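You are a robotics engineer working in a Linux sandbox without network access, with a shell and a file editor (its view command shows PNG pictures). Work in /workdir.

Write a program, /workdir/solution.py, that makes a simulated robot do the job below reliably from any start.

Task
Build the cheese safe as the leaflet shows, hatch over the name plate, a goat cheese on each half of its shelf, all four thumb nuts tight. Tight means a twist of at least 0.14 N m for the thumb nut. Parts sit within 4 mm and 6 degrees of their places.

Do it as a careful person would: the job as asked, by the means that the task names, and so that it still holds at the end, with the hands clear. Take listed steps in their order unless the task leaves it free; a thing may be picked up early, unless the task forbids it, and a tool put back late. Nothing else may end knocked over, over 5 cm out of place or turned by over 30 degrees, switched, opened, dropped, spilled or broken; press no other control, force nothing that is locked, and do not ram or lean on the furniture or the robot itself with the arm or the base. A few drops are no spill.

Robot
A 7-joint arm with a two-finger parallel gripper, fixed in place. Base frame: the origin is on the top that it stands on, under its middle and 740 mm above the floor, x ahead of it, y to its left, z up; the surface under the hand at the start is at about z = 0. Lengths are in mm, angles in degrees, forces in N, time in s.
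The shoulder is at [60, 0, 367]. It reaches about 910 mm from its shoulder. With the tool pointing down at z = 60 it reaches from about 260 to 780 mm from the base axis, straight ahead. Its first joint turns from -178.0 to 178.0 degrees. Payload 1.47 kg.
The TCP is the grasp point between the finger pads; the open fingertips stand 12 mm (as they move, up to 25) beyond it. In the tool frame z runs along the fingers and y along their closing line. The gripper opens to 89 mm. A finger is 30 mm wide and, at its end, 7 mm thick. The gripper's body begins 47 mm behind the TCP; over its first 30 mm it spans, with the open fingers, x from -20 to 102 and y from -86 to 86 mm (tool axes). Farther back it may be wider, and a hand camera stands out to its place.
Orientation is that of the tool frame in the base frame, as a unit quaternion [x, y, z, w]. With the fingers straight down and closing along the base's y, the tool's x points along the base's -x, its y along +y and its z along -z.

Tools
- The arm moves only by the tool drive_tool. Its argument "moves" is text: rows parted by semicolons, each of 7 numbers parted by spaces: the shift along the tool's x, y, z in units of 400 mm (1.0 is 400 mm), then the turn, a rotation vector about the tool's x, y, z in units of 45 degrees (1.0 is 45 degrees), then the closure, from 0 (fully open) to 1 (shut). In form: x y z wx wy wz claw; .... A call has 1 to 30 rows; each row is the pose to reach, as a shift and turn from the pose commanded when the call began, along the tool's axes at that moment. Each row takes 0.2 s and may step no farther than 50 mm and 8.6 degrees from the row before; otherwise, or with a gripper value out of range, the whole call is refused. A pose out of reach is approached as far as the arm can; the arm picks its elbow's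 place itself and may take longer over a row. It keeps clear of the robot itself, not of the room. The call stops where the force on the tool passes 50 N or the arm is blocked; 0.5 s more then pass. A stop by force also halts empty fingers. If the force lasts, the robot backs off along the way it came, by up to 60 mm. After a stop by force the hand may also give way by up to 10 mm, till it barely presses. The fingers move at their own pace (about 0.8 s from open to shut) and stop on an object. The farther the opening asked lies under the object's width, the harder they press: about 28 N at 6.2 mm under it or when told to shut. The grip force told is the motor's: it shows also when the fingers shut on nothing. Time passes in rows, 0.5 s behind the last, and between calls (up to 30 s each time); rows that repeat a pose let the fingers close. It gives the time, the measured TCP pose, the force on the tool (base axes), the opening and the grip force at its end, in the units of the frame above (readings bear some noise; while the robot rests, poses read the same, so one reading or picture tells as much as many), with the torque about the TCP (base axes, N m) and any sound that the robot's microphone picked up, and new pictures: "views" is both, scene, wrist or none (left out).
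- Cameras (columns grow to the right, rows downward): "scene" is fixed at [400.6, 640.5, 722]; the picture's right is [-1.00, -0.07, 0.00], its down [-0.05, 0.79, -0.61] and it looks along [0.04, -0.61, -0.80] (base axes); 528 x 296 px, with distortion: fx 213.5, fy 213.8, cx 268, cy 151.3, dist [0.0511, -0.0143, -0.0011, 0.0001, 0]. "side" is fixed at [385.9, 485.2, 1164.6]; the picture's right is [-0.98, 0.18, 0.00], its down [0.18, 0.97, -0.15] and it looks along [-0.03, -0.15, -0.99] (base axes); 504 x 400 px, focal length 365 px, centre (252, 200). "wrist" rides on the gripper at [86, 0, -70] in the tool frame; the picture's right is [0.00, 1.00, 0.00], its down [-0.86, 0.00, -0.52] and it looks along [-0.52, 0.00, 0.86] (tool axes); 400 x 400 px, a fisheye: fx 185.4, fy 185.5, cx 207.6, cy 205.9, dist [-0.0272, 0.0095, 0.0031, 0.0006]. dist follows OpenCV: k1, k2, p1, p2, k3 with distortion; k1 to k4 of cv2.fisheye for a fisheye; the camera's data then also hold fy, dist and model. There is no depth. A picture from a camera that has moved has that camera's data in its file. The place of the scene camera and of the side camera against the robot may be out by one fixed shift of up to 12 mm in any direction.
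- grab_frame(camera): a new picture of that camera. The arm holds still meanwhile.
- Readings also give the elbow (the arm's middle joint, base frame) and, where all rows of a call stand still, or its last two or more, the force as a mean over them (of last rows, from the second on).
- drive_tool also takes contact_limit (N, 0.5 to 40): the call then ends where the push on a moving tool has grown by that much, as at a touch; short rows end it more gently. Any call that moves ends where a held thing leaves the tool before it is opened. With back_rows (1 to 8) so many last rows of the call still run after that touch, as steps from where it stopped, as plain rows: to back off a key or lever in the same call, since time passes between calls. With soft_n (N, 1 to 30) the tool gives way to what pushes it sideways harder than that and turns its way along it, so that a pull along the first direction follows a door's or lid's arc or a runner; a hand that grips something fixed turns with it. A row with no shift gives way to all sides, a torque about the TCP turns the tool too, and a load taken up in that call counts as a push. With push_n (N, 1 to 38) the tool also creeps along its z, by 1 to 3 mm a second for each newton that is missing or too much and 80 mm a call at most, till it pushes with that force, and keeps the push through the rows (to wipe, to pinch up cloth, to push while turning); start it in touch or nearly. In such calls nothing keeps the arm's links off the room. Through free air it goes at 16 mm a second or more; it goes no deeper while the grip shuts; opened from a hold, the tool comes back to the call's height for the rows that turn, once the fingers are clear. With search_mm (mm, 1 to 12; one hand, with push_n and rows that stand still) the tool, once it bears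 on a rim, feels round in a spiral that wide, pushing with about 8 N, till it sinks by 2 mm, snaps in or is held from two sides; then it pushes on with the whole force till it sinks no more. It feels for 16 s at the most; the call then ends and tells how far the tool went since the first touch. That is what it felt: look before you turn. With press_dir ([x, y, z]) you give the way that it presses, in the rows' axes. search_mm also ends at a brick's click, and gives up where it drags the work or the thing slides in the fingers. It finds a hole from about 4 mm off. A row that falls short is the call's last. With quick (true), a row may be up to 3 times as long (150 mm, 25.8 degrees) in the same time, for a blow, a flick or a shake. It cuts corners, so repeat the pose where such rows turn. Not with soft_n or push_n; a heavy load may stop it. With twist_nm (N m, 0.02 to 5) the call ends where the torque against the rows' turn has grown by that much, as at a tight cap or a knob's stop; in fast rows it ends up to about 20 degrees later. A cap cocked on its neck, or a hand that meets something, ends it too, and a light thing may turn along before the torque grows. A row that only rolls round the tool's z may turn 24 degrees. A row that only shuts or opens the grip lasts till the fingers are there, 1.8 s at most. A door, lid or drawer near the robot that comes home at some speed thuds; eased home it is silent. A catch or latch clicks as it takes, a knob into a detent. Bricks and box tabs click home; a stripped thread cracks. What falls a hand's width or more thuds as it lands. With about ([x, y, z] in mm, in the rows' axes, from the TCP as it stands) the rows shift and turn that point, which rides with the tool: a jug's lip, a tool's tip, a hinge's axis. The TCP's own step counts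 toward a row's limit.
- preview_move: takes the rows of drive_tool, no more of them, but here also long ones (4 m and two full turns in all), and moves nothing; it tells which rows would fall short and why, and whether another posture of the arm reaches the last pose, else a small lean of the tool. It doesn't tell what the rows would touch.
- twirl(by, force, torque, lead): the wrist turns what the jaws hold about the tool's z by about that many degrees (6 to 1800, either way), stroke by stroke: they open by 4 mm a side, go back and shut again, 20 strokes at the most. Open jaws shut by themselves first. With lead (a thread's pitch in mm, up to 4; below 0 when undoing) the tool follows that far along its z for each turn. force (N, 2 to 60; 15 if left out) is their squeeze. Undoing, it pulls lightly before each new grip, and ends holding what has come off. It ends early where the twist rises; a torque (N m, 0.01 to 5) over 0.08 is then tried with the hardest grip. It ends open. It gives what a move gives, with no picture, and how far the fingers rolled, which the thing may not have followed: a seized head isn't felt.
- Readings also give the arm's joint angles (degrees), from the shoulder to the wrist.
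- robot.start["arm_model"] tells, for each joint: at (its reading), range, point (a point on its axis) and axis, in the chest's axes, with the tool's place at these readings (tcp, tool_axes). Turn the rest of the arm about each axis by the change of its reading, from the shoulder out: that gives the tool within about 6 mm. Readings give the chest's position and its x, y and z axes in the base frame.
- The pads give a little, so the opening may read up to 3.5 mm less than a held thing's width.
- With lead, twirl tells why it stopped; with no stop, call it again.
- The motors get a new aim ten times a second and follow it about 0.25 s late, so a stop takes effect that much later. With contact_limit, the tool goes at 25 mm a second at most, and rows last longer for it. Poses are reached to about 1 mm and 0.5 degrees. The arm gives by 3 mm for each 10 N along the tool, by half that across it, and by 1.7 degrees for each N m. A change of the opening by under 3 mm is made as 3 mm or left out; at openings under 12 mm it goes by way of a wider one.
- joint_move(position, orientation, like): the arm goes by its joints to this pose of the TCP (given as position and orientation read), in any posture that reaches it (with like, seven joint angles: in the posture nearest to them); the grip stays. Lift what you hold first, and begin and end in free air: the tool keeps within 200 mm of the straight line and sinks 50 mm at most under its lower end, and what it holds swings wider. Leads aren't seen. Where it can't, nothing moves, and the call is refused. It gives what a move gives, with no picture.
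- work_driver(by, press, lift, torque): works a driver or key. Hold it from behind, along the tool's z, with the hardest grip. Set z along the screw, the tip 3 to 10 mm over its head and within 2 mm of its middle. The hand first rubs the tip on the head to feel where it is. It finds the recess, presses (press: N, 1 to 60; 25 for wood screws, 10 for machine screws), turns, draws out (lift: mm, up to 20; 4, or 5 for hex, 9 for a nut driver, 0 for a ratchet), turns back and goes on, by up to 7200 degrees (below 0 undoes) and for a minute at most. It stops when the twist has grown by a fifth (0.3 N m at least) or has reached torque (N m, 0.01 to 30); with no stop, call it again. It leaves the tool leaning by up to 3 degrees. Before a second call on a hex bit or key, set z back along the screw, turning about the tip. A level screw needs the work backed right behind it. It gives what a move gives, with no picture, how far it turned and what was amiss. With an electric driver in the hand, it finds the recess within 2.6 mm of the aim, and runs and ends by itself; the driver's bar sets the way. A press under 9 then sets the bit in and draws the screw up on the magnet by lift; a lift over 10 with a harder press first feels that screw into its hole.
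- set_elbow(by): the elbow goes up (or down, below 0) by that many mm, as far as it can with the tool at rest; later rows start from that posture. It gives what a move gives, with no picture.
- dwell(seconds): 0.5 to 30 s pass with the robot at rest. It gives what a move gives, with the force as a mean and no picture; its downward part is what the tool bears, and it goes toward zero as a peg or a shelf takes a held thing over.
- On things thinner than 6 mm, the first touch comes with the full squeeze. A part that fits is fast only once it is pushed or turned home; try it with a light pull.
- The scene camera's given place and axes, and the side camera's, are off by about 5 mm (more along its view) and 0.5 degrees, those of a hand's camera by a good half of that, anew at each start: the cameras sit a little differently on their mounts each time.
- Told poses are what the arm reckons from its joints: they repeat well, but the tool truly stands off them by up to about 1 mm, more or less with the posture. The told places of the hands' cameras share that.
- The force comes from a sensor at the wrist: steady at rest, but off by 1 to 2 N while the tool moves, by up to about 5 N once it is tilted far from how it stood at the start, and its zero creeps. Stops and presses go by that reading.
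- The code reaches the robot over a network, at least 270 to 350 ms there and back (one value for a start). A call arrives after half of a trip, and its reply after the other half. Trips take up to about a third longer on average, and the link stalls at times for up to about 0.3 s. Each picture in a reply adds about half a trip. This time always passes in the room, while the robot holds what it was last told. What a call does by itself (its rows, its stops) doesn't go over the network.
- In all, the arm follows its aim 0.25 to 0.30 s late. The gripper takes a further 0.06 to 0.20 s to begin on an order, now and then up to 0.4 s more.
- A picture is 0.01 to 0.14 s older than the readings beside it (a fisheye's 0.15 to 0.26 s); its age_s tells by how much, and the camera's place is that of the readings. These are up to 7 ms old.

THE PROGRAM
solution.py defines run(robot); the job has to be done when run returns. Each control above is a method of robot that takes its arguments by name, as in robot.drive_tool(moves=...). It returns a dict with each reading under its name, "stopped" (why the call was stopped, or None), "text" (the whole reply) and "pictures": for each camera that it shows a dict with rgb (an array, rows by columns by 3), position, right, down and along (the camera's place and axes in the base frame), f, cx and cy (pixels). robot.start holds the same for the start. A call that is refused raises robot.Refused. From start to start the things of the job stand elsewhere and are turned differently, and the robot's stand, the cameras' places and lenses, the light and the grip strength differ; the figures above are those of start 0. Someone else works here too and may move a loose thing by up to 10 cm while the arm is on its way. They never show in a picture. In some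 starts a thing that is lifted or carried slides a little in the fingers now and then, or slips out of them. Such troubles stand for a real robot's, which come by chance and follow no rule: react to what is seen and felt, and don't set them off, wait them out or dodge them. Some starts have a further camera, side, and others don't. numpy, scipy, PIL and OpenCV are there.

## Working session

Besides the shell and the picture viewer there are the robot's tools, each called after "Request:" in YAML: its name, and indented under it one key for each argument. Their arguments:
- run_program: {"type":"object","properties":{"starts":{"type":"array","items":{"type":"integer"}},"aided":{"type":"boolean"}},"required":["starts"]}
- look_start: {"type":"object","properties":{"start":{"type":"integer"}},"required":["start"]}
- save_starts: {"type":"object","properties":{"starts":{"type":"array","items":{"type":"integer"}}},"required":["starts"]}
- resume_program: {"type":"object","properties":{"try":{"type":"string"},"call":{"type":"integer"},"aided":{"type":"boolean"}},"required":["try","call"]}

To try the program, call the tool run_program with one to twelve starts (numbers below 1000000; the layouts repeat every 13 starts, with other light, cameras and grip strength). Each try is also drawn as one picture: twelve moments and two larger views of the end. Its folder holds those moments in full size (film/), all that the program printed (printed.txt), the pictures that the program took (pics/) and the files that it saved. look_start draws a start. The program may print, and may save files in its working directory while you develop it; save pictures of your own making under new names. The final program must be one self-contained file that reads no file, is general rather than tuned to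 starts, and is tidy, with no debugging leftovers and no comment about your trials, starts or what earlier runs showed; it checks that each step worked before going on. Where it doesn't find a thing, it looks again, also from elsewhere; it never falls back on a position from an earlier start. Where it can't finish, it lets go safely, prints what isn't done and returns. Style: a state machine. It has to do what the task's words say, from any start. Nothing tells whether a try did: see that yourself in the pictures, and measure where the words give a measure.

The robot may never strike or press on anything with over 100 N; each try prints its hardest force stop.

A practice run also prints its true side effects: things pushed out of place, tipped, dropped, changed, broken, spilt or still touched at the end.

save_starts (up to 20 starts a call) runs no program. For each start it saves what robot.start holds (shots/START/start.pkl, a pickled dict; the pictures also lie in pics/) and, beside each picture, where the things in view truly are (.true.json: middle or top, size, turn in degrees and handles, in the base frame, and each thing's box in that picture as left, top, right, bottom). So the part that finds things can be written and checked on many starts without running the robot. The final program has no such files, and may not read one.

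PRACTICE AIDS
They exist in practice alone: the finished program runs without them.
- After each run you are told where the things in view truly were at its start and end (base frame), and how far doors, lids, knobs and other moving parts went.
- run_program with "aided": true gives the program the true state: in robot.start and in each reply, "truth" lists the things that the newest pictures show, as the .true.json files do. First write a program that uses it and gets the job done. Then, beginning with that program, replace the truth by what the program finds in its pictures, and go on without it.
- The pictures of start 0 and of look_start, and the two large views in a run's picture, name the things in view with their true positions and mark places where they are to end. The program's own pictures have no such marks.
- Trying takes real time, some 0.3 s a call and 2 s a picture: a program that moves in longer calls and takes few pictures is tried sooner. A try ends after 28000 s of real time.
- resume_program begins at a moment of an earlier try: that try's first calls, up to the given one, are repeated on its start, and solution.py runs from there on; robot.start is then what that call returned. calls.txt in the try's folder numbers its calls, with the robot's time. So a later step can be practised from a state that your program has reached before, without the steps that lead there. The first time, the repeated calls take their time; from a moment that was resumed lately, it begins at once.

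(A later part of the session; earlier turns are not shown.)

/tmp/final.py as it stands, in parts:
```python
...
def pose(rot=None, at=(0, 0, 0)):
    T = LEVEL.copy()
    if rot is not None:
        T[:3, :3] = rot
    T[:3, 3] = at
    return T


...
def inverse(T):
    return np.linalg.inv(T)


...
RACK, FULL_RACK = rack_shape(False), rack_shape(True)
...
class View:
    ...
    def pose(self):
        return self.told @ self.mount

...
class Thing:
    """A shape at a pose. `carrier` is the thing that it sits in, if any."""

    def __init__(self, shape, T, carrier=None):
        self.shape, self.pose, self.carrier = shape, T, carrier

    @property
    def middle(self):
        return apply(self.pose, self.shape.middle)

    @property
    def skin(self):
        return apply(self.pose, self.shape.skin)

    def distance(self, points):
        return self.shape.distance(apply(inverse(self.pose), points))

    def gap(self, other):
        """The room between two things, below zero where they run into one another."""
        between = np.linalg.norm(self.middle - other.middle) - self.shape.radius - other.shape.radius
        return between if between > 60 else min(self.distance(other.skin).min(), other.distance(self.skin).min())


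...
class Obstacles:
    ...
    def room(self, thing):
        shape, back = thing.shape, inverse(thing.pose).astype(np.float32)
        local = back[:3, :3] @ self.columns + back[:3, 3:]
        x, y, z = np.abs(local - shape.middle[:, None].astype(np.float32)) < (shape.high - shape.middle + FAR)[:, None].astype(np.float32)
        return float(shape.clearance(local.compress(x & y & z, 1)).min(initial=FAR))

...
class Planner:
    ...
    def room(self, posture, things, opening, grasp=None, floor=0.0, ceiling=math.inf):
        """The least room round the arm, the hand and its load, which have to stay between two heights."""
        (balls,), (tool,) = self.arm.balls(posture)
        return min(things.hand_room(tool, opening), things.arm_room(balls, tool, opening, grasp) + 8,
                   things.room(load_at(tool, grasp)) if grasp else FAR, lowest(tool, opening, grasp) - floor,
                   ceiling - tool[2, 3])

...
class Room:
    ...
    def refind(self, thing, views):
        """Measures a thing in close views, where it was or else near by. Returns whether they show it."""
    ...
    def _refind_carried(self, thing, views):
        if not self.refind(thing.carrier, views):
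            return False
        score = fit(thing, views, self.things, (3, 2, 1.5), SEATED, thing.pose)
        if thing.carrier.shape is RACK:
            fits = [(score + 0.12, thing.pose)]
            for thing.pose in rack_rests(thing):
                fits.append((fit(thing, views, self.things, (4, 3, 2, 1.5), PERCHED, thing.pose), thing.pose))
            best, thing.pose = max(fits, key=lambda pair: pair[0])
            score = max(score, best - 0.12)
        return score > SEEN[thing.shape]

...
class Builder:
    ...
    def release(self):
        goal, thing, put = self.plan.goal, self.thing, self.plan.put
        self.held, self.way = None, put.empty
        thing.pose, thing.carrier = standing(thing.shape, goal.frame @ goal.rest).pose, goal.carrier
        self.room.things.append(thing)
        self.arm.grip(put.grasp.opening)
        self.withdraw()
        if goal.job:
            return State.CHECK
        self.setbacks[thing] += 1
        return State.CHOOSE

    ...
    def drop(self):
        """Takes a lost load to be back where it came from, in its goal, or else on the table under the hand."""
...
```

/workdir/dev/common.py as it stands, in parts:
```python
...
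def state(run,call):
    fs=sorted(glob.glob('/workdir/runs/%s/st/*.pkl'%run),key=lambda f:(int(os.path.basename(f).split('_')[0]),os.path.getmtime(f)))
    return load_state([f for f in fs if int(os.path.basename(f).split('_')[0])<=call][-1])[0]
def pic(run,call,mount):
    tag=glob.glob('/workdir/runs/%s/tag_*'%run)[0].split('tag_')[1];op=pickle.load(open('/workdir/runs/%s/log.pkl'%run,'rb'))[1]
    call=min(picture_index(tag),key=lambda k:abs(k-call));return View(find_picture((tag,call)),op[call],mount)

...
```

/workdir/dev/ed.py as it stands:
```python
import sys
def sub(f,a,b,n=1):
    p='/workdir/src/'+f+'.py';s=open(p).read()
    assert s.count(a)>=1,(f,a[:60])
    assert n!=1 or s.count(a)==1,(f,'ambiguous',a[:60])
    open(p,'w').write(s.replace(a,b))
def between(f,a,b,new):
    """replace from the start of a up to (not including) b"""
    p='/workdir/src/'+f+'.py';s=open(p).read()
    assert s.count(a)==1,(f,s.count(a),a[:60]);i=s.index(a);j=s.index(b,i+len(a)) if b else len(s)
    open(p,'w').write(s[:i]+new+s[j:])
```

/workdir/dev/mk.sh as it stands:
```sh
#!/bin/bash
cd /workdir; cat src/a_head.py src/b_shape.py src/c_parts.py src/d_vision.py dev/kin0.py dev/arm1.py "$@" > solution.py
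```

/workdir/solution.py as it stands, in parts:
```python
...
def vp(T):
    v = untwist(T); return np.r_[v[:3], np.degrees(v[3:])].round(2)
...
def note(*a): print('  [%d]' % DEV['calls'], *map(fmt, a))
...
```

```bash
cd /workdir; export OMP_NUM_THREADS=1; python - <<'E'
exec(open('/workdir/dev/ed.py').read())
sub('d_vision','''    """A shape at a pose. `carrier` is the thing that it sits in, if any."""

    def __init__(self, shape, T, carrier=None):
        self.shape, self.pose, self.carrier = shape, T, carrier
''','''    """A shape at a pose. `carrier` is the thing that it sits in, if any; `fallen` tells that it has slipped from the fingers."""

    def __init__(self, shape, T, carrier=None):
        self.shape, self.pose, self.carrier, self.fallen = shape, T, carrier, False
''')
sub('i_room',"        if thing.carrier.shape is RACK:\n            fits","        if thing.fallen and thing.carrier.shape is RACK:\n            fits")
sub('k_build','''        self.room.things.append(thing)
        self.held = None

    def park''','''        self.room.things.append(thing)
        self.held, thing.fallen = None, True

    def park''')
E
cat > dev/t108.py <<'E'
exec(open('/workdir/dev/common.py').read())
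Thing.fallen=False
run='032_start120'
b=state(run,609); b.drop(); th=b.thing; before=th.pose
print(b.room.refind(th,[pic(run,c,b.arm.mount) for c in (614,616,619)]), vp(inverse(before)@th.pose))
b=state(run,600); th=b.thing; before=th.pose; print(b.room.refind(th,b.views), vp(inverse(before)@th.pose))
E
python dev/t108.py; python dev/smoke.py | grep -v "^  \[" | tail -7; python dev/final.py; rm -rf /tmp/src_035; cp -r src /tmp/src_035; cp solution.py /tmp/solution_035.py
python - <<'E'
# the clean file loads, and no statement other than the development calls differs from the sources
import glob,difflib,importlib.util
spec=importlib.util.spec_from_file_location('s','/workdir/solution.py');m=importlib.util.module_from_spec(spec);spec.loader.exec_module(m);print(m.run)
src=''.join(open(f).read() for f in sorted(glob.glob('/workdir/src/*.py'))).split('\n');out=open('/workdir/solution.py').read().split('\n')
for l in difflib.unified_diff(src,out,n=0,lineterm=''):
    if l[0] in '+-' and not l[1:].lstrip().startswith('note('): print(l[:120])
E
grep -n "#" solution.py | grep -v "# ------" | cut -c1-170; grep -n "print(" solution.py | cut -c1-140
```

```text
  [609] refind rack 0.81 (290.7 367.4 13.9) (0.3 0.1)
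  [609] rests (0.66 0.58 0.45 0.85 0.61)
True [-7.58  0.36 10.93  0.55  8.49 -0.04]
  [600] refind rack 0.9 (291 367.4 13.7) (0 0)
True [-0.01 -0.02 -0.   -0.02  0.03 -0.  ]
hatch True 81
[ 0. -0.  0. -0. -0.  0.] 44
[-0.39  0.    0.98 -0.    0.01 -0.  ] 39
[-3.88  0.    1.76  0.    0.64  0.  ] 32
[-0. -0.  0. -0. -0.  0.] 44
[ 0.35  0.    1.1  -0.   -0.24 -0.  ] 39
[-12.64   0.    -0.11   0.     3.13   0.  ] 30
undefined set()
unused {'pale', 'brassy'}
unused attributes set()
2601 lines, longest 160
<function run at 0x7ff3ec5d07c0>
--- 
+++ 
-    def run(self, state=State.SURVEY):
+    def run(self):
+        state = State.SURVEY
-            checkpoint(self, state)
-        before = goal.carrier.pose
-        score = fit(goal.carrier, [arm.look()], self.room.things, (3, 2, 1.5, 1.5), MEASURED)
+        fit(goal.carrier, [arm.look()], self.room.things, (3, 2, 1.5, 1.5), MEASURED)
123:        self.telling = np.zeros(0, bool)  # the edge points that other things are least likely to mimic
124:        self.mirrors = [LEVEL]  # the motions that leave the thing looking the same
418:# redness and its spread, yellowness and its spread, least brightness against the table
422:EDGE_BIAS = 0.2  # pixels by which light and bevels shift a whole edge
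468:        if colour == 'board':  # it is only a little redder than the table
860:# for each kind of thing: what to search with, how that rests, the heights of its edges, its period in yaw, and how the thing rests
970:        self.low[3] = 21  # the elbow is straight at 23
975:        self.shunned = []  # postures that the arm has failed to take up
1026:        if np.linalg.norm((target[:3, 3] - self.shoulder)[:2]) < 260:  # so near, the wrist may have to turn over
1099:FAR = 60.0         # room beyond this is not measured
1100:LEAST_ROOM = 2.5   # round the hand on straight moves
1101:ARM_ROOM = 12.0    # round the arm on straight moves
1102:SWING_ROOM = 28.0  # round everything on swings
1103:CRUISE = 205.0     # the height at which straight moves end and swings begin, where the arm can reach it
1104:BACK_OFF = 40.0    # how far the open hand stands behind a grasp
1105:SWEEP = np.array([750, 750, 500, 600, 350, 350, 150])  # the farthest that anything moves for a radian of each joint
1107:# the tool's pose in a thing's frame, the width that the jaws close on, their opening on the way there, its drawbacks,
1108:# and whether it is firm enough to lift the thing
1110:# tool poses from a grasp out into free air, the posture at the last of them, their drawbacks, and how cramped the end still is
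1112:# the ways to a thing's place with the open hand and with the thing
1114:# taking a thing and putting it down at a goal
1206:        courses += [[outward + 0.15 * Z] * n + [Z + 0.3 * outward] * (15 - n) for n in (3, 5)]  # from under something
1396:    if upright(thing):  # leaning fingers have to reach past the nut's axis
1446:GIVE = np.r_[0.15, 0.15, 0.3, np.radians([1.7] * 3)]  # how the tool gives, along its axes, for a N or a N m
1509:        if not self.attempt(tool):  # a squeeze that eases can be taken for a loss of the load
1670:# the least support with which a thing counts as seen from close by
1679:        self.covers = []  # the things that hide the table in the maps
1817:        if thing.shape is NUT:  # it rolls, so it is best kept away from the table's edge
1858:HOVER = 9.0  # how high a part waits over the first thing that it could meet
1859:# and how much higher for the parts that may have slid in the fingers without the camera telling
1948:    if not goal.carrier:  # a firm push stands a screen squarely on its edge
2005:PRESS = 4.8  # N, on a plate that is slid by the fingertips
2006:TIGHT, LEAST_TIGHT = 0.2, 0.17  # N m, the second for a weak grip; the task asks for 0.14
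2015:        self.thing = self.plan = self.held = None  # the thing at hand, the plan for it, and its pose in the tool's frame
2016:        self.way = None  # the way out into free air, while the hand is down among things
2030:    # ---- moving and looking
2138:    # ---- planning
2174:        if twice and shape is NUT and thing.pose[2, 2] < -0.8:  # on its side, it is half turned over
2240:        if shape is NUT and thing.carrier:  # it stays on the rod that it is on
2269:    # ---- states
2026:                print(f'{state.name.lower()}: {trouble}')
2321:        print('the front of the base cannot be told')
2334:        print('no part of this step can be taken')
2572:        print(f'the {thing.shape.name} is lost from sight')
2588:            print(f'retire: {trouble}')
2590:        print('not done: ' + ', '.join(undone) if undone else 'the cheese safe is built')
```

```bash
cd /workdir; df -h /workdir | tail -1; pgrep -fa python | head
```

```text
/dev/vda        252G  6.7G   75G   9% /
```

Request:
run_program:
  starts: [131,132,133,134,135,136,137,138,139,140,141,142]
  aided: false

```text
start 131: the program ran to its end; ended at 5014 s after 2497 calls; force stops 0; side effects: safe door is still touched; picture: runs/035_start131/film.png
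truly, at the start (base frame, mm): slate base middle [292.0, -54.0, 92.0], turned 48.0 degrees; grooved post middle [240.0, 55.0, 15.0], turned -43.0 degrees; grooved post middle [-84.0, 315.0, 15.0], turned -175.0 degrees; grooved post middle [42.0, 298.0, 15.0], turned 106.0 degrees; grooved post middle [207.0, 431.0, 73.0], turned -83.0 degrees; short screen middle [394.0, 190.0, 39.0], turned -135.0 degrees; short screen middle [366.0, 218.0, 39.0], turned -135.0 degrees; short screen middle [338.0, 246.0, 39.0], turned -135.0 degrees; short screen middle [310.0, 275.0, 39.0], turned -135.0 degrees; long screen middle [282.0, 303.0, 39.0], turned -135.0 degrees; long screen middle [254.0, 332.0, 39.0], turned -135.0 degrees; sliding hatch middle [225.0, 360.0, 93.0], turned -135.0 degrees; divided shelf middle [747.0, -123.0, 17.0], turned 137.0 degrees; goat cheese middle [564.0, 7.0, 20.0], turned 104.0 degrees; goat cheese middle [499.0, 125.0, 19.0], turned -22.0 degrees; notched roof middle [568.0, -188.0, 22.0], turned 135.0 degrees
truly, at the end (base frame, mm): slate base middle [292.0, -54.0, 92.0], turned 48.0 degrees; grooved post middle [398.0, -29.0, 93.0], turned 140.0 degrees; grooved post middle [185.0, -80.0, 93.0], turned -42.0 degrees; grooved post middle [277.0, -163.0, 93.0], turned 48.0 degrees; grooved post middle [307.0, 54.0, 93.0], turned -133.0 degrees; short screen middle [352.0, 12.0, 58.0], turned 137.0 degrees; short screen middle [231.0, -121.0, 58.0], turned -42.0 degrees; short screen middle [352.0, 12.0, 131.0], turned -43.0 degrees; short screen middle [231.0, -122.0, 131.0], turned 138.0 degrees; long screen middle [245.0, -13.0, 58.0], turned 48.0 degrees; long screen middle [246.0, -13.0, 131.0], turned -132.0 degrees; sliding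 hatch middle [247.0, -14.0, 189.0], turned -141.0 degrees; divided shelf middle [288.0, -51.0, 107.0], turned 48.0 degrees; goat cheese middle [323.0, -21.0, 113.0], turned 2.0 degrees; goat cheese middle [261.0, -88.0, 113.0], turned -5.0 degrees; notched roof middle [292.0, -54.0, 187.0], turned 48.0 degrees
grasp: the arm cannot swing to where it is wanted
grasp: stopped in row 8: the held thing left the tool; the commanded pose is now the measured one
grasp: the roof is not where it was
carry: the held thing left the tool; the commanded pose is now the measured one
carry: the held thing left the tool; the commanded pose is now the measured one
the hatch is lost from sight
no part of this step can be taken
no part of this step can be taken
no part of this step can be taken
no part of this step can be taken
no part of this step can be taken
not done: hatch

start 132: the program ran to its end; ended at 3877 s after 2123 calls; force stops 0; side effects: none; picture: runs/035_start132/film.png
truly, at the start (base frame, mm): slate base middle [428.0, -19.0, 92.0], turned 135.0 degrees; grooved post middle [523.0, 100.0, 73.0], turned -20.0 degrees; grooved post middle [529.0, 237.0, 73.0], turned 19.0 degrees; grooved post middle [508.0, 308.0, 73.0], turned -36.0 degrees; grooved post middle [246.0, 483.0, 73.0], turned 3.0 degrees; short screen middle [410.0, 226.0, 39.0], turned -135.0 degrees; short screen middle [382.0, 255.0, 39.0], turned -135.0 degrees; short screen middle [353.0, 283.0, 39.0], turned -135.0 degrees; short screen middle [325.0, 311.0, 39.0], turned -135.0 degrees; long screen middle [297.0, 339.0, 39.0], turned -135.0 degrees; long screen middle [269.0, 368.0, 39.0], turned -135.0 degrees; sliding hatch middle [240.0, 396.0, 93.0],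 turned -135.0 degrees; divided shelf middle [797.0, -116.0, 17.0], turned 134.0 degrees; goat cheese middle [665.0, -50.0, 15.0], turned 51.0 degrees; goat cheese middle [737.0, 50.0, 21.0], turned -15.0 degrees; notched roof middle [613.0, -244.0, 22.0], turned 161.0 degrees
truly, at the end (base frame, mm): slate base middle [428.0, -19.0, 92.0], turned 135.0 degrees; grooved post middle [408.0, 89.0, 93.0], turned -135.0 degrees; grooved post middle [536.0, -39.0, 93.0], turned 136.0 degrees; grooved post middle [448.0, -127.0, 93.0], turned 45.0 degrees; grooved post middle [320.0, 1.0, 93.0], turned -45.0 degrees; short screen middle [491.0, -83.0, 58.0], turned -135.0 degrees; short screen middle [365.0, 45.0, 58.0], turned -135.0 degrees; short screen middle [492.0, -83.0, 131.0], turned -135.0 degrees; short screen middle [364.0, 45.0, 131.0], turned 45.0 degrees; long screen middle [384.0, -63.0, 58.0], turned 135.0 degrees; long screen middle [384.0, -63.0, 131.0], turned 135.0 degrees; sliding hatch middle [472.0, 24.0, 112.0], turned -45.0 degrees; divided shelf middle [425.0, -23.0, 107.0], turned 135.0 degrees; goat cheese middle [397.0, 13.0, 113.0], turned 36.0 degrees; goat cheese middle [461.0, -51.0, 113.0], turned -119.0 degrees; notched roof middle [429.0, -19.0, 187.0], turned 135.0 degrees
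grasp: the cheese is not where it was
the cheese safe is built

start 133: the program ran to its end; ended at 4740 s after 2425 calls; force stops 0; side effects: none; picture: runs/035_start133/film.png
truly, at the start (base frame, mm): slate base middle [317.0, -39.0, 92.0], turned -136.0 degrees; grooved post middle [424.0, -125.0, 73.0], turned 42.0 degrees; grooved post middle [24.0, 322.0, 15.0], turned 67.0 degrees; grooved post middle [179.0, 239.0, 79.0], turned -48.0 degrees; grooved post middle [162.0, 527.0, 73.0], turned 112.0 degrees; short screen middle [369.0, 276.0, 39.0], turned -139.0 degrees; short screen middle [343.0, 307.0, 39.0], turned -139.0 degrees; short screen middle [317.0, 337.0, 39.0], turned -139.0 degrees; short screen middle [291.0, 367.0, 39.0], turned -139.0 degrees; long screen middle [265.0, 398.0, 39.0], turned -139.0 degrees; long screen middle [239.0, 428.0, 39.0], turned -139.0 degrees; sliding hatch middle [213.0, 459.0, 93.0], turned -139.0 degrees; divided shelf middle [777.0, -57.0, 17.0], turned 136.0 degrees; goat cheese middle [672.0, 91.0, 23.0], turned 22.0 degrees; goat cheese middle [552.0, 151.0, 19.0], turned -115.0 degrees; notched roof middle [580.0, -210.0, 22.0], turned 135.0 degrees
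truly, at the end (base frame, mm): slate base middle [318.0, -40.0, 92.0], turned -136.0 degrees; grooved post middle [426.0, -22.0, 93.0], turned 134.0 degrees; grooved post middle [210.0, -57.0, 93.0], turned -46.0 degrees; grooved post middle [296.0, -147.0, 93.0], turned 43.0 degrees; grooved post middle [340.0, 67.0, 93.0], turned -136.0 degrees; short screen middle [383.0, 22.0, 58.0], turned 134.0 degrees; short screen middle [253.0, -102.0, 58.0], turned 134.0 degrees; short screen middle [383.0, 23.0, 131.0], turned -46.0 degrees; short screen middle [253.0, -102.0, 131.0], turned 134.0 degrees; long screen middle [361.0, -84.0, 58.0], turned -136.0 degrees; long screen middle [360.0, -85.0, 131.0], turned -136.0 degrees; sliding hatch middle [274.0, 5.0, 112.0], turned -137.0 degrees; divided shelf middle [321.0, -43.0, 107.0], turned -136.0 degrees; goat cheese middle [286.0, -70.0, 113.0], turned 61.0 degrees; goat cheese middle [350.0, -8.0, 113.0], turned -6.0 degrees; notched roof middle [319.0, -39.0, 187.0], turned -136.0 degrees
insert: stopped in row 5: the force on the tool changed by as much as was asked; the commanded pose now lies on the row's line, as far along as the tool got
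insert: stopped in row 2: the force on the tool changed by as much as was asked; the commanded pose now lies on the row's line, as far along as the tool got
insert: stopped in row 3: the force on the tool changed by as much as was asked; the commanded pose now lies on the row's line, as far along as the tool got
insert: stopped in row 3: the force on the tool changed by as much as was asked; the commanded pose now lies on the row's line, as far along as the tool got
insert: stopped in row 1: the held thing left the tool; the commanded pose is now the measured one
grasp: stopped in row 12: the held thing left the tool; the commanded pose is now the measured one
grasp: stopped in row 22: the held thing left the tool; the commanded pose is now the measured one
the nut is lost from sight
grasp: stopped in row 10: the held thing left the tool; the commanded pose is now the measured one
insert: the fingers do not hold the nut
the cheese safe is built

start 134: the program ran to its end; ended at 4262 s after 2174 calls; force stops 0; side effects: none; picture: runs/035_start134/film.png
truly, at the start (base frame, mm): slate base middle [458.0, 196.0, 92.0], turned 173.0 degrees; grooved post middle [-83.0, 254.0, 73.0], turned 89.0 degrees; grooved post middle [366.0, 51.0, 73.0], turned -147.0 degrees; grooved post middle [272.0, 78.0, 73.0], turned -159.0 degrees; grooved post middle [179.0, 77.0, 73.0], turned -80.0 degrees; short screen middle [278.0, 339.0, 39.0], turned -97.0 degrees; short screen middle [238.0, 344.0, 39.0], turned -97.0 degrees; short screen middle [199.0, 349.0, 39.0], turned -97.0 degrees; short screen middle [159.0, 354.0, 39.0], turned -97.0 degrees; long screen middle [119.0, 360.0, 39.0], turned -97.0 degrees; long screen middle [80.0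, 365.0, 39.0], turned -97.0 degrees; sliding hatch middle [40.0, 370.0, 93.0], turned -97.0 degrees; divided shelf middle [801.0, 373.0, 17.0], turned -174.0 degrees; goat cheese middle [656.0, 464.0, 19.0], turned -3.0 degrees; goat cheese middle [402.0, 395.0, 15.0], turned 126.0 degrees; notched roof middle [708.0, 202.0, 22.0], turned -178.0 degrees
truly, at the end (base frame, mm): slate base middle [458.0, 197.0, 92.0], turned 173.0 degrees; grooved post middle [362.0, 146.0, 93.0], turned -6.0 degrees; grooved post middle [541.0, 125.0, 93.0], turned 83.0 degrees; grooved post middle [555.0, 248.0, 93.0], turned 173.0 degrees; grooved post middle [376.0, 269.0, 93.0], turned -96.0 degrees; short screen middle [548.0, 187.0, 58.0], turned 84.0 degrees; short screen middle [369.0, 207.0, 58.0], turned -97.0 degrees; short screen middle [548.0, 187.0, 131.0], turned -97.0 degrees; short screen middle [369.0, 208.0, 131.0], turned 83.0 degrees; long screen middle [452.0, 136.0, 58.0], turned 173.0 degrees; long screen middle [452.0, 136.0, 131.0], turned 173.0 degrees; sliding hatch middle [466.0, 259.0, 112.0], turned -7.0 degrees; divided shelf middle [459.0, 193.0, 107.0], turned 173.0 degrees; goat cheese middle [507.0, 193.0, 113.0], turned -98.0 degrees; goat cheese middle [414.0, 202.0, 113.0], turned 30.0 degrees; notched roof middle [459.0, 197.0, 187.0], turned 173.0 degrees
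grasp: the nut is not where it was
the cheese safe is built

start 135: the program ran to its end; ended at 4089 s after 2151 calls; force stops 0; side effects: none; picture: runs/035_start135/film.png
truly, at the start (base frame, mm): slate base middle [235.0, -310.0, 92.0], turned 90.0 degrees; grooved post middle [218.0, 144.0, 15.0], turned 95.0 degrees; grooved post middle [93.0, -188.0, 73.0], turned -114.0 degrees; grooved post middle [189.0, -6.0, 73.0], turned -2.0 degrees; grooved post middle [245.0, 66.0, 79.0], turned -90.0 degrees; short screen middle [395.0, -118.0, 39.0], turned -177.0 degrees; short screen middle [393.0, -78.0, 39.0], turned -177.0 degrees; short screen middle [390.0, -38.0, 39.0], turned -176.0 degrees; short screen middle [388.0, 2.0, 39.0], turned -176.0 degrees; long screen middle [385.0, 41.0, 39.0], turned -176.0 degrees; long screen middle [383.0, 81.0, 39.0], turned -176.0 degrees; sliding hatch middle [381.0, 121.0, 93.0], turned -176.0 degrees; divided shelf middle [447.0, -629.0, 17.0], turned 82.0 degrees; goat cheese middle [491.0, -431.0, 23.0], turned 12.0 degrees; goat cheese middle [491.0, -334.0, 23.0], turned 34.0 degrees; notched roof middle [265.0, -605.0, 22.0], turned 93.0 degrees
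truly, at the end (base frame, mm): slate base middle [235.0, -310.0, 92.0], turned 90.0 degrees; grooved post middle [297.0, -400.0, 93.0], turned 92.0 degrees; grooved post middle [173.0, -400.0, 92.0], turned -1.0 degrees; grooved post middle [173.0, -221.0, 93.0], turned -89.0 degrees; grooved post middle [297.0, -220.0, 93.0], turned -180.0 degrees; short screen middle [235.0, -401.0, 58.0], turned 0.0 degrees; short screen middle [235.0, -220.0, 58.0], turned 0.0 degrees; short screen middle [236.0, -401.0, 131.0], turned -180.0 degrees; short screen middle [235.0, -220.0, 131.0], turned -180.0 degrees; long screen middle [174.0, -311.0, 58.0], turned 90.0 degrees; long screen middle [174.0, -311.0, 131.0], turned -90.0 degrees; sliding hatch middle [297.0, -310.0, 112.0], turned -90.0 degrees; divided shelf middle [230.0, -311.0, 107.0], turned 90.0 degrees; goat cheese middle [235.0, -267.0, 113.0], turned 103.0 degrees; goat cheese middle [235.0, -356.0, 113.0], turned -25.0 degrees; notched roof middle [236.0, -311.0, 187.0], turned 90.0 degrees
insert: stopped in row 3: the force on the tool changed by as much as was asked; the commanded pose now lies on the row's line, as far along as the tool got
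grasp: the shelf is not where it was
the cheese safe is built

start 136: the program ran to its end; ended at 4319 s after 2180 calls; force stops 0; side effects: none; picture: runs/035_start136/film.png
truly, at the start (base frame, mm): slate base middle [458.0, 1.0, 92.0], turned 140.0 degrees; grooved post middle [296.0, 140.0, 79.0], turned -49.0 degrees; grooved post middle [232.0, 67.0, 15.0], turned 73.0 degrees; grooved post middle [222.0, 225.0, 37.0], turned -139.0 degrees; grooved post middle [116.0, 367.0, 73.0], turned -153.0 degrees; short screen middle [442.0, 246.0, 39.0], turned -130.0 degrees; short screen middle [411.0, 272.0, 39.0], turned -130.0 degrees; short screen middle [381.0, 298.0, 39.0], turned -130.0 degrees; short screen middle [350.0, 324.0, 39.0], turned -130.0 degrees; long screen middle [319.0, 350.0, 39.0], turned -130.0 degrees; long screen middle [290.0, 376.0, 39.0], turned -130.0 degrees; sliding hatch middle [259.0, 401.0, 93.0], turned -130.0 degrees; divided shelf middle [801.0, -123.0, 17.0], turned 135.0 degrees; goat cheese middle [727.0, 4.0, 22.0], turned 14.0 degrees; goat cheese middle [688.0, 103.0, 20.0], turned 149.0 degrees; notched roof middle [632.0, -198.0, 22.0], turned 136.0 degrees
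truly, at the end (base frame, mm): slate base middle [457.0, 2.0, 92.0], turned 140.0 degrees; grooved post middle [429.0, 107.0, 93.0], turned -131.0 degrees; grooved post middle [486.0, -104.0, 93.0], turned 51.0 degrees; grooved post middle [349.0, 13.0, 93.0], turned -40.0 degrees; grooved post middle [566.0, -9.0, 93.0], turned 140.0 degrees; short screen middle [527.0, -56.0, 58.0], turned 50.0 degrees; short screen middle [389.0, 60.0, 58.0], turned -130.0 degrees; short screen middle [527.0, -56.0, 131.0], turned -130.0 degrees; short screen middle [388.0, 60.0, 131.0], turned 50.0 degrees; long screen middle [417.0, -45.0, 58.0], turned 140.0 degrees; long screen middle [417.0, -45.0, 131.0], turned 140.0 degrees; sliding hatch middle [497.0, 49.0, 112.0], turned 140.0 degrees; divided shelf middle [455.0, -2.0, 107.0], turned 140.0 degrees; goat cheese middle [427.0, 29.0, 113.0], turned 35.0 degrees; goat cheese middle [493.0, -28.0, 113.0], turned -127.0 degrees; notched roof middle [458.0, 2.0, 187.0], turned 140.0 degrees
grasp: stopped in row 6: the held thing left the tool; the commanded pose is now the measured one
insert: stopped in row 4: the force on the tool changed by as much as was asked; the commanded pose now lies on the row's line, as far along as the tool got
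insert: stopped in row 5: the force on the tool changed by as much as was asked; the commanded pose now lies on the row's line, as far along as the tool got
the cheese safe is built

start 137: the program ran to its end; ended at 4384 s after 2324 calls; force stops 0; side effects: none; picture: runs/035_start137/film.png
truly, at the start (base frame, mm): slate base middle [442.0, -46.0, 92.0], turned 134.0 degrees; grooved post middle [242.0, 100.0, 29.0], turned 45.0 degrees; grooved post middle [278.0, 13.0, 73.0], turned 115.0 degrees; grooved post middle [179.0, 354.0, 15.0], turned -17.0 degrees; grooved post middle [100.0, 296.0, 73.0], turned 136.0 degrees; short screen middle [446.0, 191.0, 39.0], turned -135.0 degrees; short screen middle [417.0, 220.0, 39.0], turned -135.0 degrees; short screen middle [389.0, 248.0, 39.0], turned -135.0 degrees; short screen middle [361.0, 276.0, 39.0], turned -135.0 degrees; long screen middle [333.0, 305.0, 39.0], turned -135.0 degrees; long screen middle [304.0, 333.0, 39.0], turned -135.0 degrees; sliding hatch middle [276.0, 362.0, 93.0], turned -135.0 degrees; divided shelf middle [835.0, -167.0, 17.0], turned 137.0 degrees; goat cheese middle [608.0, -4.0, 15.0], turned 60.0 degrees; goat cheese middle [715.0, 73.0, 21.0], turned 76.0 degrees; notched roof middle [664.0, -282.0, 22.0], turned 145.0 degrees
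truly, at the end (base frame, mm): slate base middle [443.0, -46.0, 92.0], turned 134.0 degrees; grooved post middle [550.0, -66.0, 93.0], turned 134.0 degrees; grooved post middle [462.0, -153.0, 93.0], turned 43.0 degrees; grooved post middle [336.0, -25.0, 92.0], turned -45.0 degrees; grooved post middle [424.0, 62.0, 93.0], turned -136.0 degrees; short screen middle [506.0, -110.0, 58.0], turned 44.0 degrees; short screen middle [380.0, 19.0, 58.0], turned -136.0 degrees; short screen middle [506.0, -110.0, 131.0], turned -136.0 degrees; short screen middle [380.0, 19.0, 131.0], turned 44.0 degrees; long screen middle [398.0, -89.0, 58.0], turned 134.0 degrees; long screen middle [399.0, -88.0, 131.0], turned 134.0 degrees; sliding hatch middle [487.0, -2.0, 112.0], turned -45.0 degrees; divided shelf middle [440.0, -49.0, 107.0], turned 135.0 degrees; goat cheese middle [412.0, -13.0, 113.0], turned 14.0 degrees; goat cheese middle [474.0, -78.0, 113.0], turned 60.0 degrees; notched roof middle [444.0, -46.0, 187.0], turned 134.0 degrees
insert: stopped in row 5: the force on the tool changed by as much as was asked; the commanded pose now lies on the row's line, as far along as the tool got
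grasp: stopped in row 8: the held thing left the tool; the commanded pose is now the measured one
grasp: the nut is not where it was
the cheese safe is built

start 138: the program ran to its end; ended at 3998 s after 2133 calls; force stops 0; side effects: none; picture: runs/035_start138/film.png
truly, at the start (base frame, mm): slate base middle [364.0, -111.0, 92.0], turned 53.0 degrees; grooved post middle [197.0, 408.0, 73.0], turned 126.0 degrees; grooved post middle [438.0, 49.0, 73.0], turned -132.0 degrees; grooved post middle [507.0, -23.0, 73.0], turned 134.0 degrees; grooved post middle [138.0, 336.0, 73.0], turned 28.0 degrees; short screen middle [445.0, 191.0, 39.0], turned -135.0 degrees; short screen middle [417.0, 219.0, 39.0], turned -135.0 degrees; short screen middle [389.0, 248.0, 39.0], turned -135.0 degrees; short screen middle [361.0, 276.0, 39.0], turned -135.0 degrees; long screen middle [332.0, 304.0, 39.0], turned -135.0 degrees; long screen middle [304.0, 332.0, 39.0], turned -135.0 degrees; sliding hatch middle [276.0, 361.0, 93.0], turned -135.0 degrees; divided shelf middle [849.0, -172.0, 17.0], turned 136.0 degrees; goat cheese middle [634.0, 161.0, 15.0], turned 55.0 degrees; goat cheese middle [698.0, -74.0, 15.0], turned -118.0 degrees; notched roof middle [629.0, -196.0, 22.0], turned 137.0 degrees
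truly, at the end (base frame, mm): slate base middle [365.0, -111.0, 92.0], turned 53.0 degrees; grooved post middle [262.0, -146.0, 93.0], turned -37.0 degrees; grooved post middle [360.0, -220.0, 92.0], turned 53.0 degrees; grooved post middle [469.0, -77.0, 93.0], turned 142.0 degrees; grooved post middle [369.0, -2.0, 93.0], turned -128.0 degrees; short screen middle [419.0, -40.0, 58.0], turned 143.0 degrees; short screen middle [311.0, -183.0, 58.0], turned 143.0 degrees; short screen middle [420.0, -39.0, 131.0], turned -37.0 degrees; short screen middle [311.0, -183.0, 131.0], turned 143.0 degrees; long screen middle [315.0, -74.0, 58.0], turned -127.0 degrees; long screen middle [315.0, -74.0, 131.0], turned -127.0 degrees; sliding hatch middle [414.0, -148.0, 112.0], turned 53.0 degrees; divided shelf middle [361.0, -108.0, 107.0], turned 53.0 degrees; goat cheese middle [338.0, -148.0, 113.0], turned 78.0 degrees; goat cheese middle [393.0, -75.0, 113.0], turned 26.0 degrees; notched roof middle [366.0, -111.0, 187.0], turned 53.0 degrees
the cheese safe is built

start 139: the program ran to its end; ended at 4076 s after 2087 calls; force stops 0; side effects: none; picture: runs/035_start139/film.png
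truly, at the start (base frame, mm): slate base middle [285.0, -360.0, 92.0], turned 90.0 degrees; grooved post middle [116.0, -268.0, 73.0], turned 100.0 degrees; grooved post middle [285.0, 109.0, 73.0], turned 98.0 degrees; grooved post middle [88.0, -200.0, 73.0], turned 150.0 degrees; grooved post middle [287.0, 30.0, 79.0], turned -90.0 degrees; short screen middle [430.0, -208.0, 39.0], turned -180.0 degrees; short screen middle [430.0, -168.0, 39.0], turned -180.0 degrees; short screen middle [430.0, -128.0, 39.0], turned -180.0 degrees; short screen middle [430.0, -88.0, 39.0], turned -180.0 degrees; long screen middle [430.0, -48.0, 39.0], turned -180.0 degrees; long screen middle [430.0, -8.0, 39.0], turned -180.0 degrees; sliding hatch middle [429.0, 32.0, 93.0], turned -180.0 degrees; divided shelf middle [493.0, -709.0, 17.0], turned 108.0 degrees; goat cheese middle [535.0, -480.0, 23.0], turned -122.0 degrees; goat cheese middle [521.0, -354.0, 15.0], turned 5.0 degrees; notched roof middle [310.0, -630.0, 22.0], turned 90.0 degrees
truly, at the end (base frame, mm): slate base middle [286.0, -360.0, 92.0], turned 90.0 degrees; grooved post middle [347.0, -451.0, 93.0], turned 90.0 degrees; grooved post middle [224.0, -270.0, 93.0], turned -91.0 degrees; grooved post middle [348.0, -270.0, 93.0], turned -179.0 degrees; grooved post middle [223.0, -450.0, 92.0], turned 1.0 degrees; short screen middle [285.0, -450.0, 58.0], turned 0.0 degrees; short screen middle [286.0, -270.0, 58.0], turned 180.0 degrees; short screen middle [286.0, -450.0, 131.0], turned 179.0 degrees; short screen middle [286.0, -270.0, 131.0], turned 0.0 degrees; long screen middle [224.0, -360.0, 58.0], turned 90.0 degrees; long screen middle [224.0, -360.0, 131.0], turned 90.0 degrees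; sliding hatch middle [348.0, -360.0, 112.0], turned -90.0 degrees; divided shelf middle [282.0, -361.0, 107.0], turned 90.0 degrees; goat cheese middle [288.0, -316.0, 113.0], turned 147.0 degrees; goat cheese middle [285.0, -404.0, 113.0], turned -146.0 degrees; notched roof middle [287.0, -360.0, 187.0], turned 90.0 degrees
the cheese safe is built

start 140: the program ran to its end; ended at 4019 s after 2138 calls; force stops 0; side effects: none; picture: runs/035_start140/film.png
truly, at the start (base frame, mm): slate base middle [430.0, 63.0, 92.0], turned 88.0 degrees; grooved post middle [348.0, 360.0, 73.0], turned -160.0 degrees; grooved post middle [489.0, 273.0, 73.0], turned 135.0 degrees; grooved post middle [426.0, 234.0, 73.0], turned -20.0 degrees; grooved post middle [340.0, 292.0, 73.0], turned -55.0 degrees; short screen middle [265.0, 337.0, 39.0], turned -89.0 degrees; short screen middle [225.0, 336.0, 39.0], turned -89.0 degrees; short screen middle [185.0, 336.0, 39.0], turned -89.0 degrees; short screen middle [145.0, 336.0, 39.0], turned -89.0 degrees; long screen middle [105.0, 335.0, 39.0], turned -89.0 degrees; long screen middle [65.0, 335.0, 39.0], turned -89.0 degrees; sliding hatch middle [25.0, 335.0, 93.0], turned -89.0 degrees; divided shelf middle [799.0, 397.0, 17.0], turned -175.0 degrees; goat cheese middle [414.0, 388.0, 15.0], turned 72.0 degrees; goat cheese middle [566.0, 326.0, 15.0], turned 24.0 degrees; notched roof middle [740.0, 201.0, 22.0], turned 176.0 degrees
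truly, at the end (base frame, mm): slate base middle [430.0, 63.0, 92.0], turned 87.0 degrees; grooved post middle [488.0, -29.0, 93.0], turned 87.0 degrees; grooved post middle [372.0, 156.0, 93.0], turned -92.0 degrees; grooved post middle [496.0, 151.0, 93.0], turned 177.0 degrees; grooved post middle [364.0, -23.0, 93.0], turned -3.0 degrees; short screen middle [434.0, 153.0, 58.0], turned 178.0 degrees; short screen middle [426.0, -26.0, 58.0], turned -2.0 degrees; short screen middle [427.0, -26.0, 131.0], turned -3.0 degrees; short screen middle [434.0, 153.0, 131.0], turned -3.0 degrees; long screen middle [367.0, 67.0, 58.0], turned -93.0 degrees; long screen middle [368.0, 67.0, 131.0], turned 87.0 degrees; sliding hatch middle [492.0, 61.0, 112.0], turned 88.0 degrees; divided shelf middle [426.0, 64.0, 107.0], turned 87.0 degrees; goat cheese middle [433.0, 110.0, 113.0], turned -80.0 degrees; goat cheese middle [428.0, 17.0, 113.0], turned 48.0 degrees; notched roof middle [430.0, 64.0, 187.0], turned 87.0 degrees
the cheese safe is built

start 141: the program ran to its end; ended at 4712 s after 2554 calls; force stops 0; side effects: none; picture: runs/035_start141/film.png
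truly, at the start (base frame, mm): slate base middle [411.0, -65.0, 92.0], turned -133.0 degrees; grooved post middle [138.0, 311.0, 73.0], turned 18.0 degrees; grooved post middle [267.0, 5.0, 73.0], turned 61.0 degrees; grooved post middle [463.0, 353.0, 73.0], turned 89.0 degrees; grooved post middle [157.0, 387.0, 73.0], turned 37.0 degrees; short screen middle [445.0, 191.0, 39.0], turned -135.0 degrees; short screen middle [417.0, 219.0, 39.0], turned -135.0 degrees; short screen middle [389.0, 248.0, 39.0], turned -135.0 degrees; short screen middle [361.0, 276.0, 39.0], turned -135.0 degrees; long screen middle [332.0, 304.0, 39.0], turned -135.0 degrees; long screen middle [304.0, 332.0, 39.0], turned -135.0 degrees; sliding hatch middle [276.0, 361.0, 93.0], turned -135.0 degrees; divided shelf middle [828.0, -206.0, 17.0], turned 141.0 degrees; goat cheese middle [720.0, -60.0, 20.0], turned -20.0 degrees; goat cheese middle [649.0, 7.0, 19.0], turned -124.0 degrees; notched roof middle [654.0, -297.0, 22.0], turned 137.0 degrees
truly, at the end (base frame, mm): slate base middle [411.0, -65.0, 92.0], turned -134.0 degrees; grooved post middle [428.0, 43.0, 93.0], turned -134.0 degrees; grooved post middle [518.0, -43.0, 92.0], turned 136.0 degrees; grooved post middle [394.0, -173.0, 93.0], turned 45.0 degrees; grooved post middle [304.0, -87.0, 93.0], turned -43.0 degrees; short screen middle [473.0, 1.0, 58.0], turned 136.0 degrees; short screen middle [348.0, -130.0, 58.0], turned 137.0 degrees; short screen middle [473.0, 1.0, 131.0], turned -44.0 degrees; short screen middle [349.0, -130.0, 131.0], turned 137.0 degrees; long screen middle [456.0, -107.0, 58.0], turned -133.0 degrees; long screen middle [457.0, -108.0, 131.0], turned -133.0 degrees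; sliding hatch middle [366.0, -21.0, 112.0], turned -134.0 degrees; divided shelf middle [415.0, -68.0, 107.0], turned -133.0 degrees; goat cheese middle [444.0, -30.0, 113.0], turned 179.0 degrees; goat cheese middle [380.0, -97.0, 113.0], turned -108.0 degrees; notched roof middle [412.0, -65.0, 187.0], turned -134.0 degrees
grasp: the roof is not where it was
insert: the hatch does not go in
the cheese safe is built

start 142: the program ran to its end; ended at 4016 s after 2104 calls; force stops 0; side effects: none; picture: runs/035_start142/film.png
truly, at the start (base frame, mm): slate base middle [421.0, -18.0, 92.0], turned 135.0 degrees; grooved post middle [555.0, 214.0, 73.0], turned -90.0 degrees; grooved post middle [140.0, 429.0, 73.0], turned 46.0 degrees; grooved post middle [70.0, 321.0, 15.0], turned 0.0 degrees; grooved post middle [18.0, 257.0, 73.0], turned 123.0 degrees; short screen middle [425.0, 237.0, 39.0], turned -138.0 degrees; short screen middle [398.0, 267.0, 39.0], turned -138.0 degrees; short screen middle [371.0, 296.0, 39.0], turned -138.0 degrees; short screen middle [344.0, 326.0, 39.0], turned -138.0 degrees; long screen middle [318.0, 356.0, 39.0], turned -138.0 degrees; long screen middle [291.0, 386.0, 39.0], turned -138.0 degrees; sliding hatch middle [264.0, 415.0, 93.0], turned -138.0 degrees; divided shelf middle [789.0, -130.0, 17.0], turned 136.0 degrees; goat cheese middle [587.0, 18.0, 15.0], turned -1.0 degrees; goat cheese middle [651.0, 130.0, 21.0], turned -61.0 degrees; notched roof middle [632.0, -249.0, 22.0], turned 136.0 degrees
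truly, at the end (base frame, mm): slate base middle [421.0, -17.0, 92.0], turned 135.0 degrees; grooved post middle [529.0, -37.0, 93.0], turned 135.0 degrees; grooved post middle [401.0, 90.0, 93.0], turned -134.0 degrees; grooved post middle [314.0, 3.0, 93.0], turned -45.0 degrees; grooved post middle [442.0, -125.0, 93.0], turned 45.0 degrees; short screen middle [485.0, -81.0, 58.0], turned -135.0 degrees; short screen middle [358.0, 46.0, 58.0], turned -135.0 degrees; short screen middle [485.0, -81.0, 131.0], turned -135.0 degrees; short screen middle [358.0, 47.0, 131.0], turned 45.0 degrees; long screen middle [378.0, -61.0, 58.0], turned 135.0 degrees; long screen middle [378.0, -60.0, 131.0], turned 135.0 degrees; sliding hatch middle [465.0, 26.0, 112.0], turned -45.0 degrees; divided shelf middle [418.0, -20.0, 107.0], turned 135.0 degrees; goat cheese middle [389.0, 16.0, 113.0], turned -76.0 degrees; goat cheese middle [454.0, -48.0, 113.0], turned -46.0 degrees; notched roof middle [421.0, -16.0, 187.0], turned 135.0 degrees
the cheese safe is built
```

```bash
cd /workdir; cmp solution.py /tmp/solution_035.py && echo same; ls runs/035_start131 runs/035_start131/film; tail -5 runs/035_start131/calls.txt; ls runs/035_start131/pics | sort -n | tail -4
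```

```text
same
runs/035_start131:
calls.txt
film
film.png
pics
printed.txt
solution.py

runs/035_start131/film:
00_0s.png
01_73s.png
02_206s.png
03_448s.png
04_858s.png
05_1181s.png
06_1788s.png
07_2442s.png
08_3219s.png
09_3841s.png
10_4523s.png
11_5014s.png
2491 5010.3 s joint_move
2492 5010.6 s grab_frame
2493 5012.2 s joint_move
2494 5012.6 s grab_frame
2495 5013.8 s drive_tool
2574_wrist.json
2574_wrist.png
2576_wrist.json
2576_wrist.png
```

View /workdir/runs/035_start131/film.png

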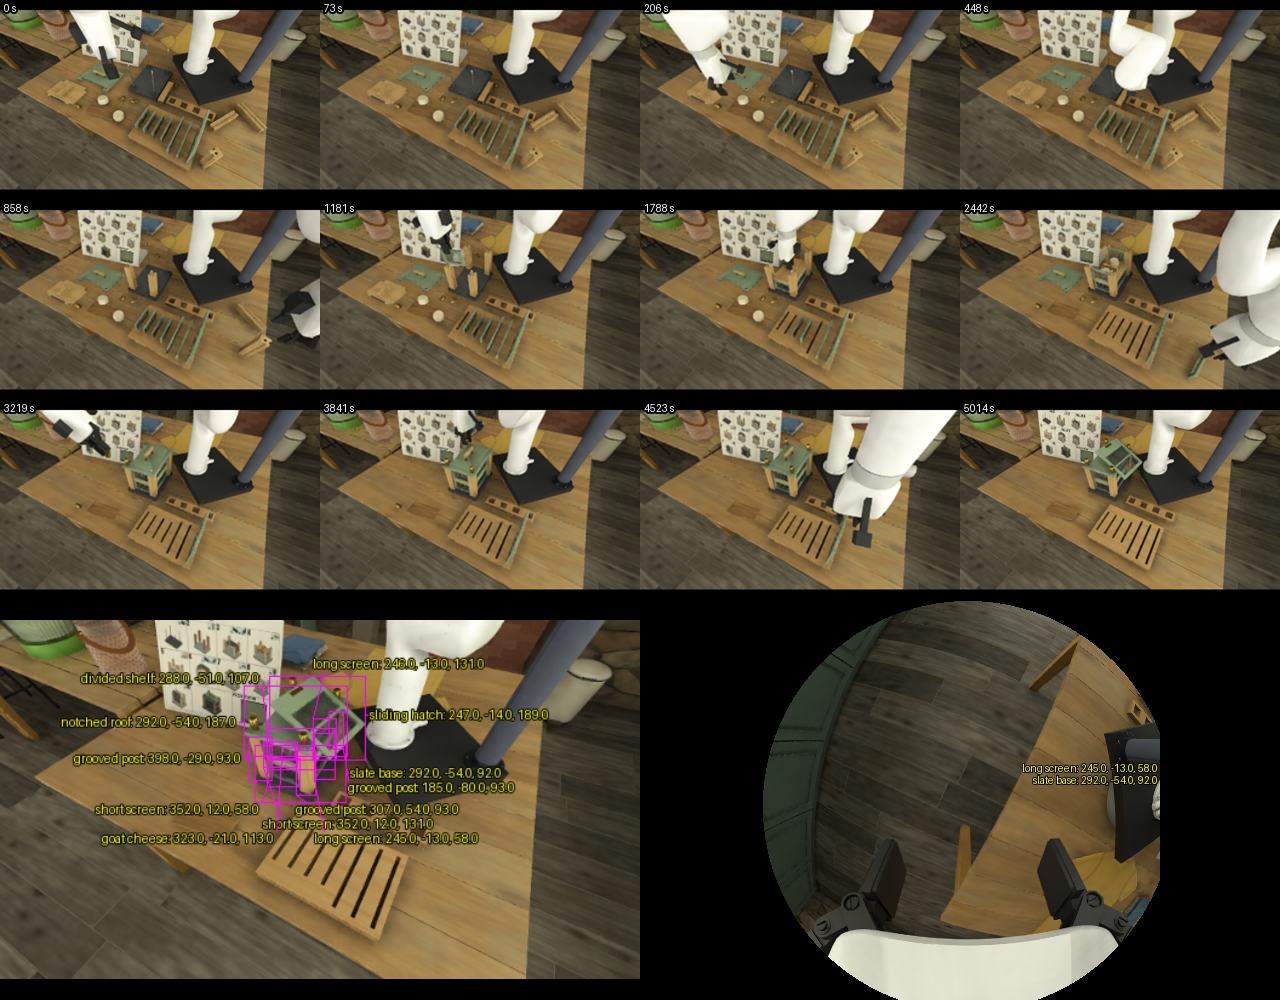

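```bash
cd /workdir; cmp solution.py /tmp/solution_035.py && echo same; wc -l solution.py; ls -d runs/035_*; ls runs/035_start133 runs/035_start133/film; for s in 131 132 133 134 135 136 137 138 139 140 141 142; do echo "== $s"; tail -n 4 runs/035_start$s/printed.txt; done
```

```text
same
2600 solution.py
runs/035_start131
runs/035_start132
runs/035_start133
runs/035_start134
runs/035_start135
runs/035_start136
runs/035_start137
runs/035_start138
runs/035_start139
runs/035_start140
runs/035_start141
runs/035_start142
runs/035_start133:
calls.txt
film
film.png
pics
printed.txt
solution.py

runs/035_start133/film:
00_0s.png
01_69s.png
02_249s.png
03_477s.png
04_826s.png
05_1127s.png
06_1709s.png
07_2331s.png
08_2879s.png
09_3374s.png
10_4165s.png
11_4740s.png
== 131
no part of this step can be taken
no part of this step can be taken
no part of this step can be taken
not done: hatch
== 132
grasp: the cheese is not where it was
the cheese safe is built
== 133
the nut is lost from sight
grasp: stopped in row 10: the held thing left the tool; the commanded pose is now the measured one
insert: the fingers do not hold the nut
the cheese safe is built
== 134
grasp: the nut is not where it was
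the cheese safe is built
== 135
insert: stopped in row 3: the force on the tool changed by as much as was asked; the commanded pose now lies on the row's line, as far along as the tool got
grasp: the shelf is not where it was
the cheese safe is built
== 136
grasp: stopped in row 6: the held thing left the tool; the commanded pose is now the measured one
insert: stopped in row 4: the force on the tool changed by as much as was asked; the commanded pose now lies on the row's line, as far along as the tool got
insert: stopped in row 5: the force on the tool changed by as much as was asked; the commanded pose now lies on the row's line, as far along as the tool got
the cheese safe is built
== 137
insert: stopped in row 5: the force on the tool changed by as much as was asked; the commanded pose now lies on the row's line, as far along as the tool got
grasp: stopped in row 8: the held thing left the tool; the commanded pose is now the measured one
grasp: the nut is not where it was
the cheese safe is built
== 138
the cheese safe is built
== 139
the cheese safe is built
== 140
the cheese safe is built
== 141
grasp: the roof is not where it was
insert: the hatch does not go in
the cheese safe is built
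== 142
the cheese safe is built
```

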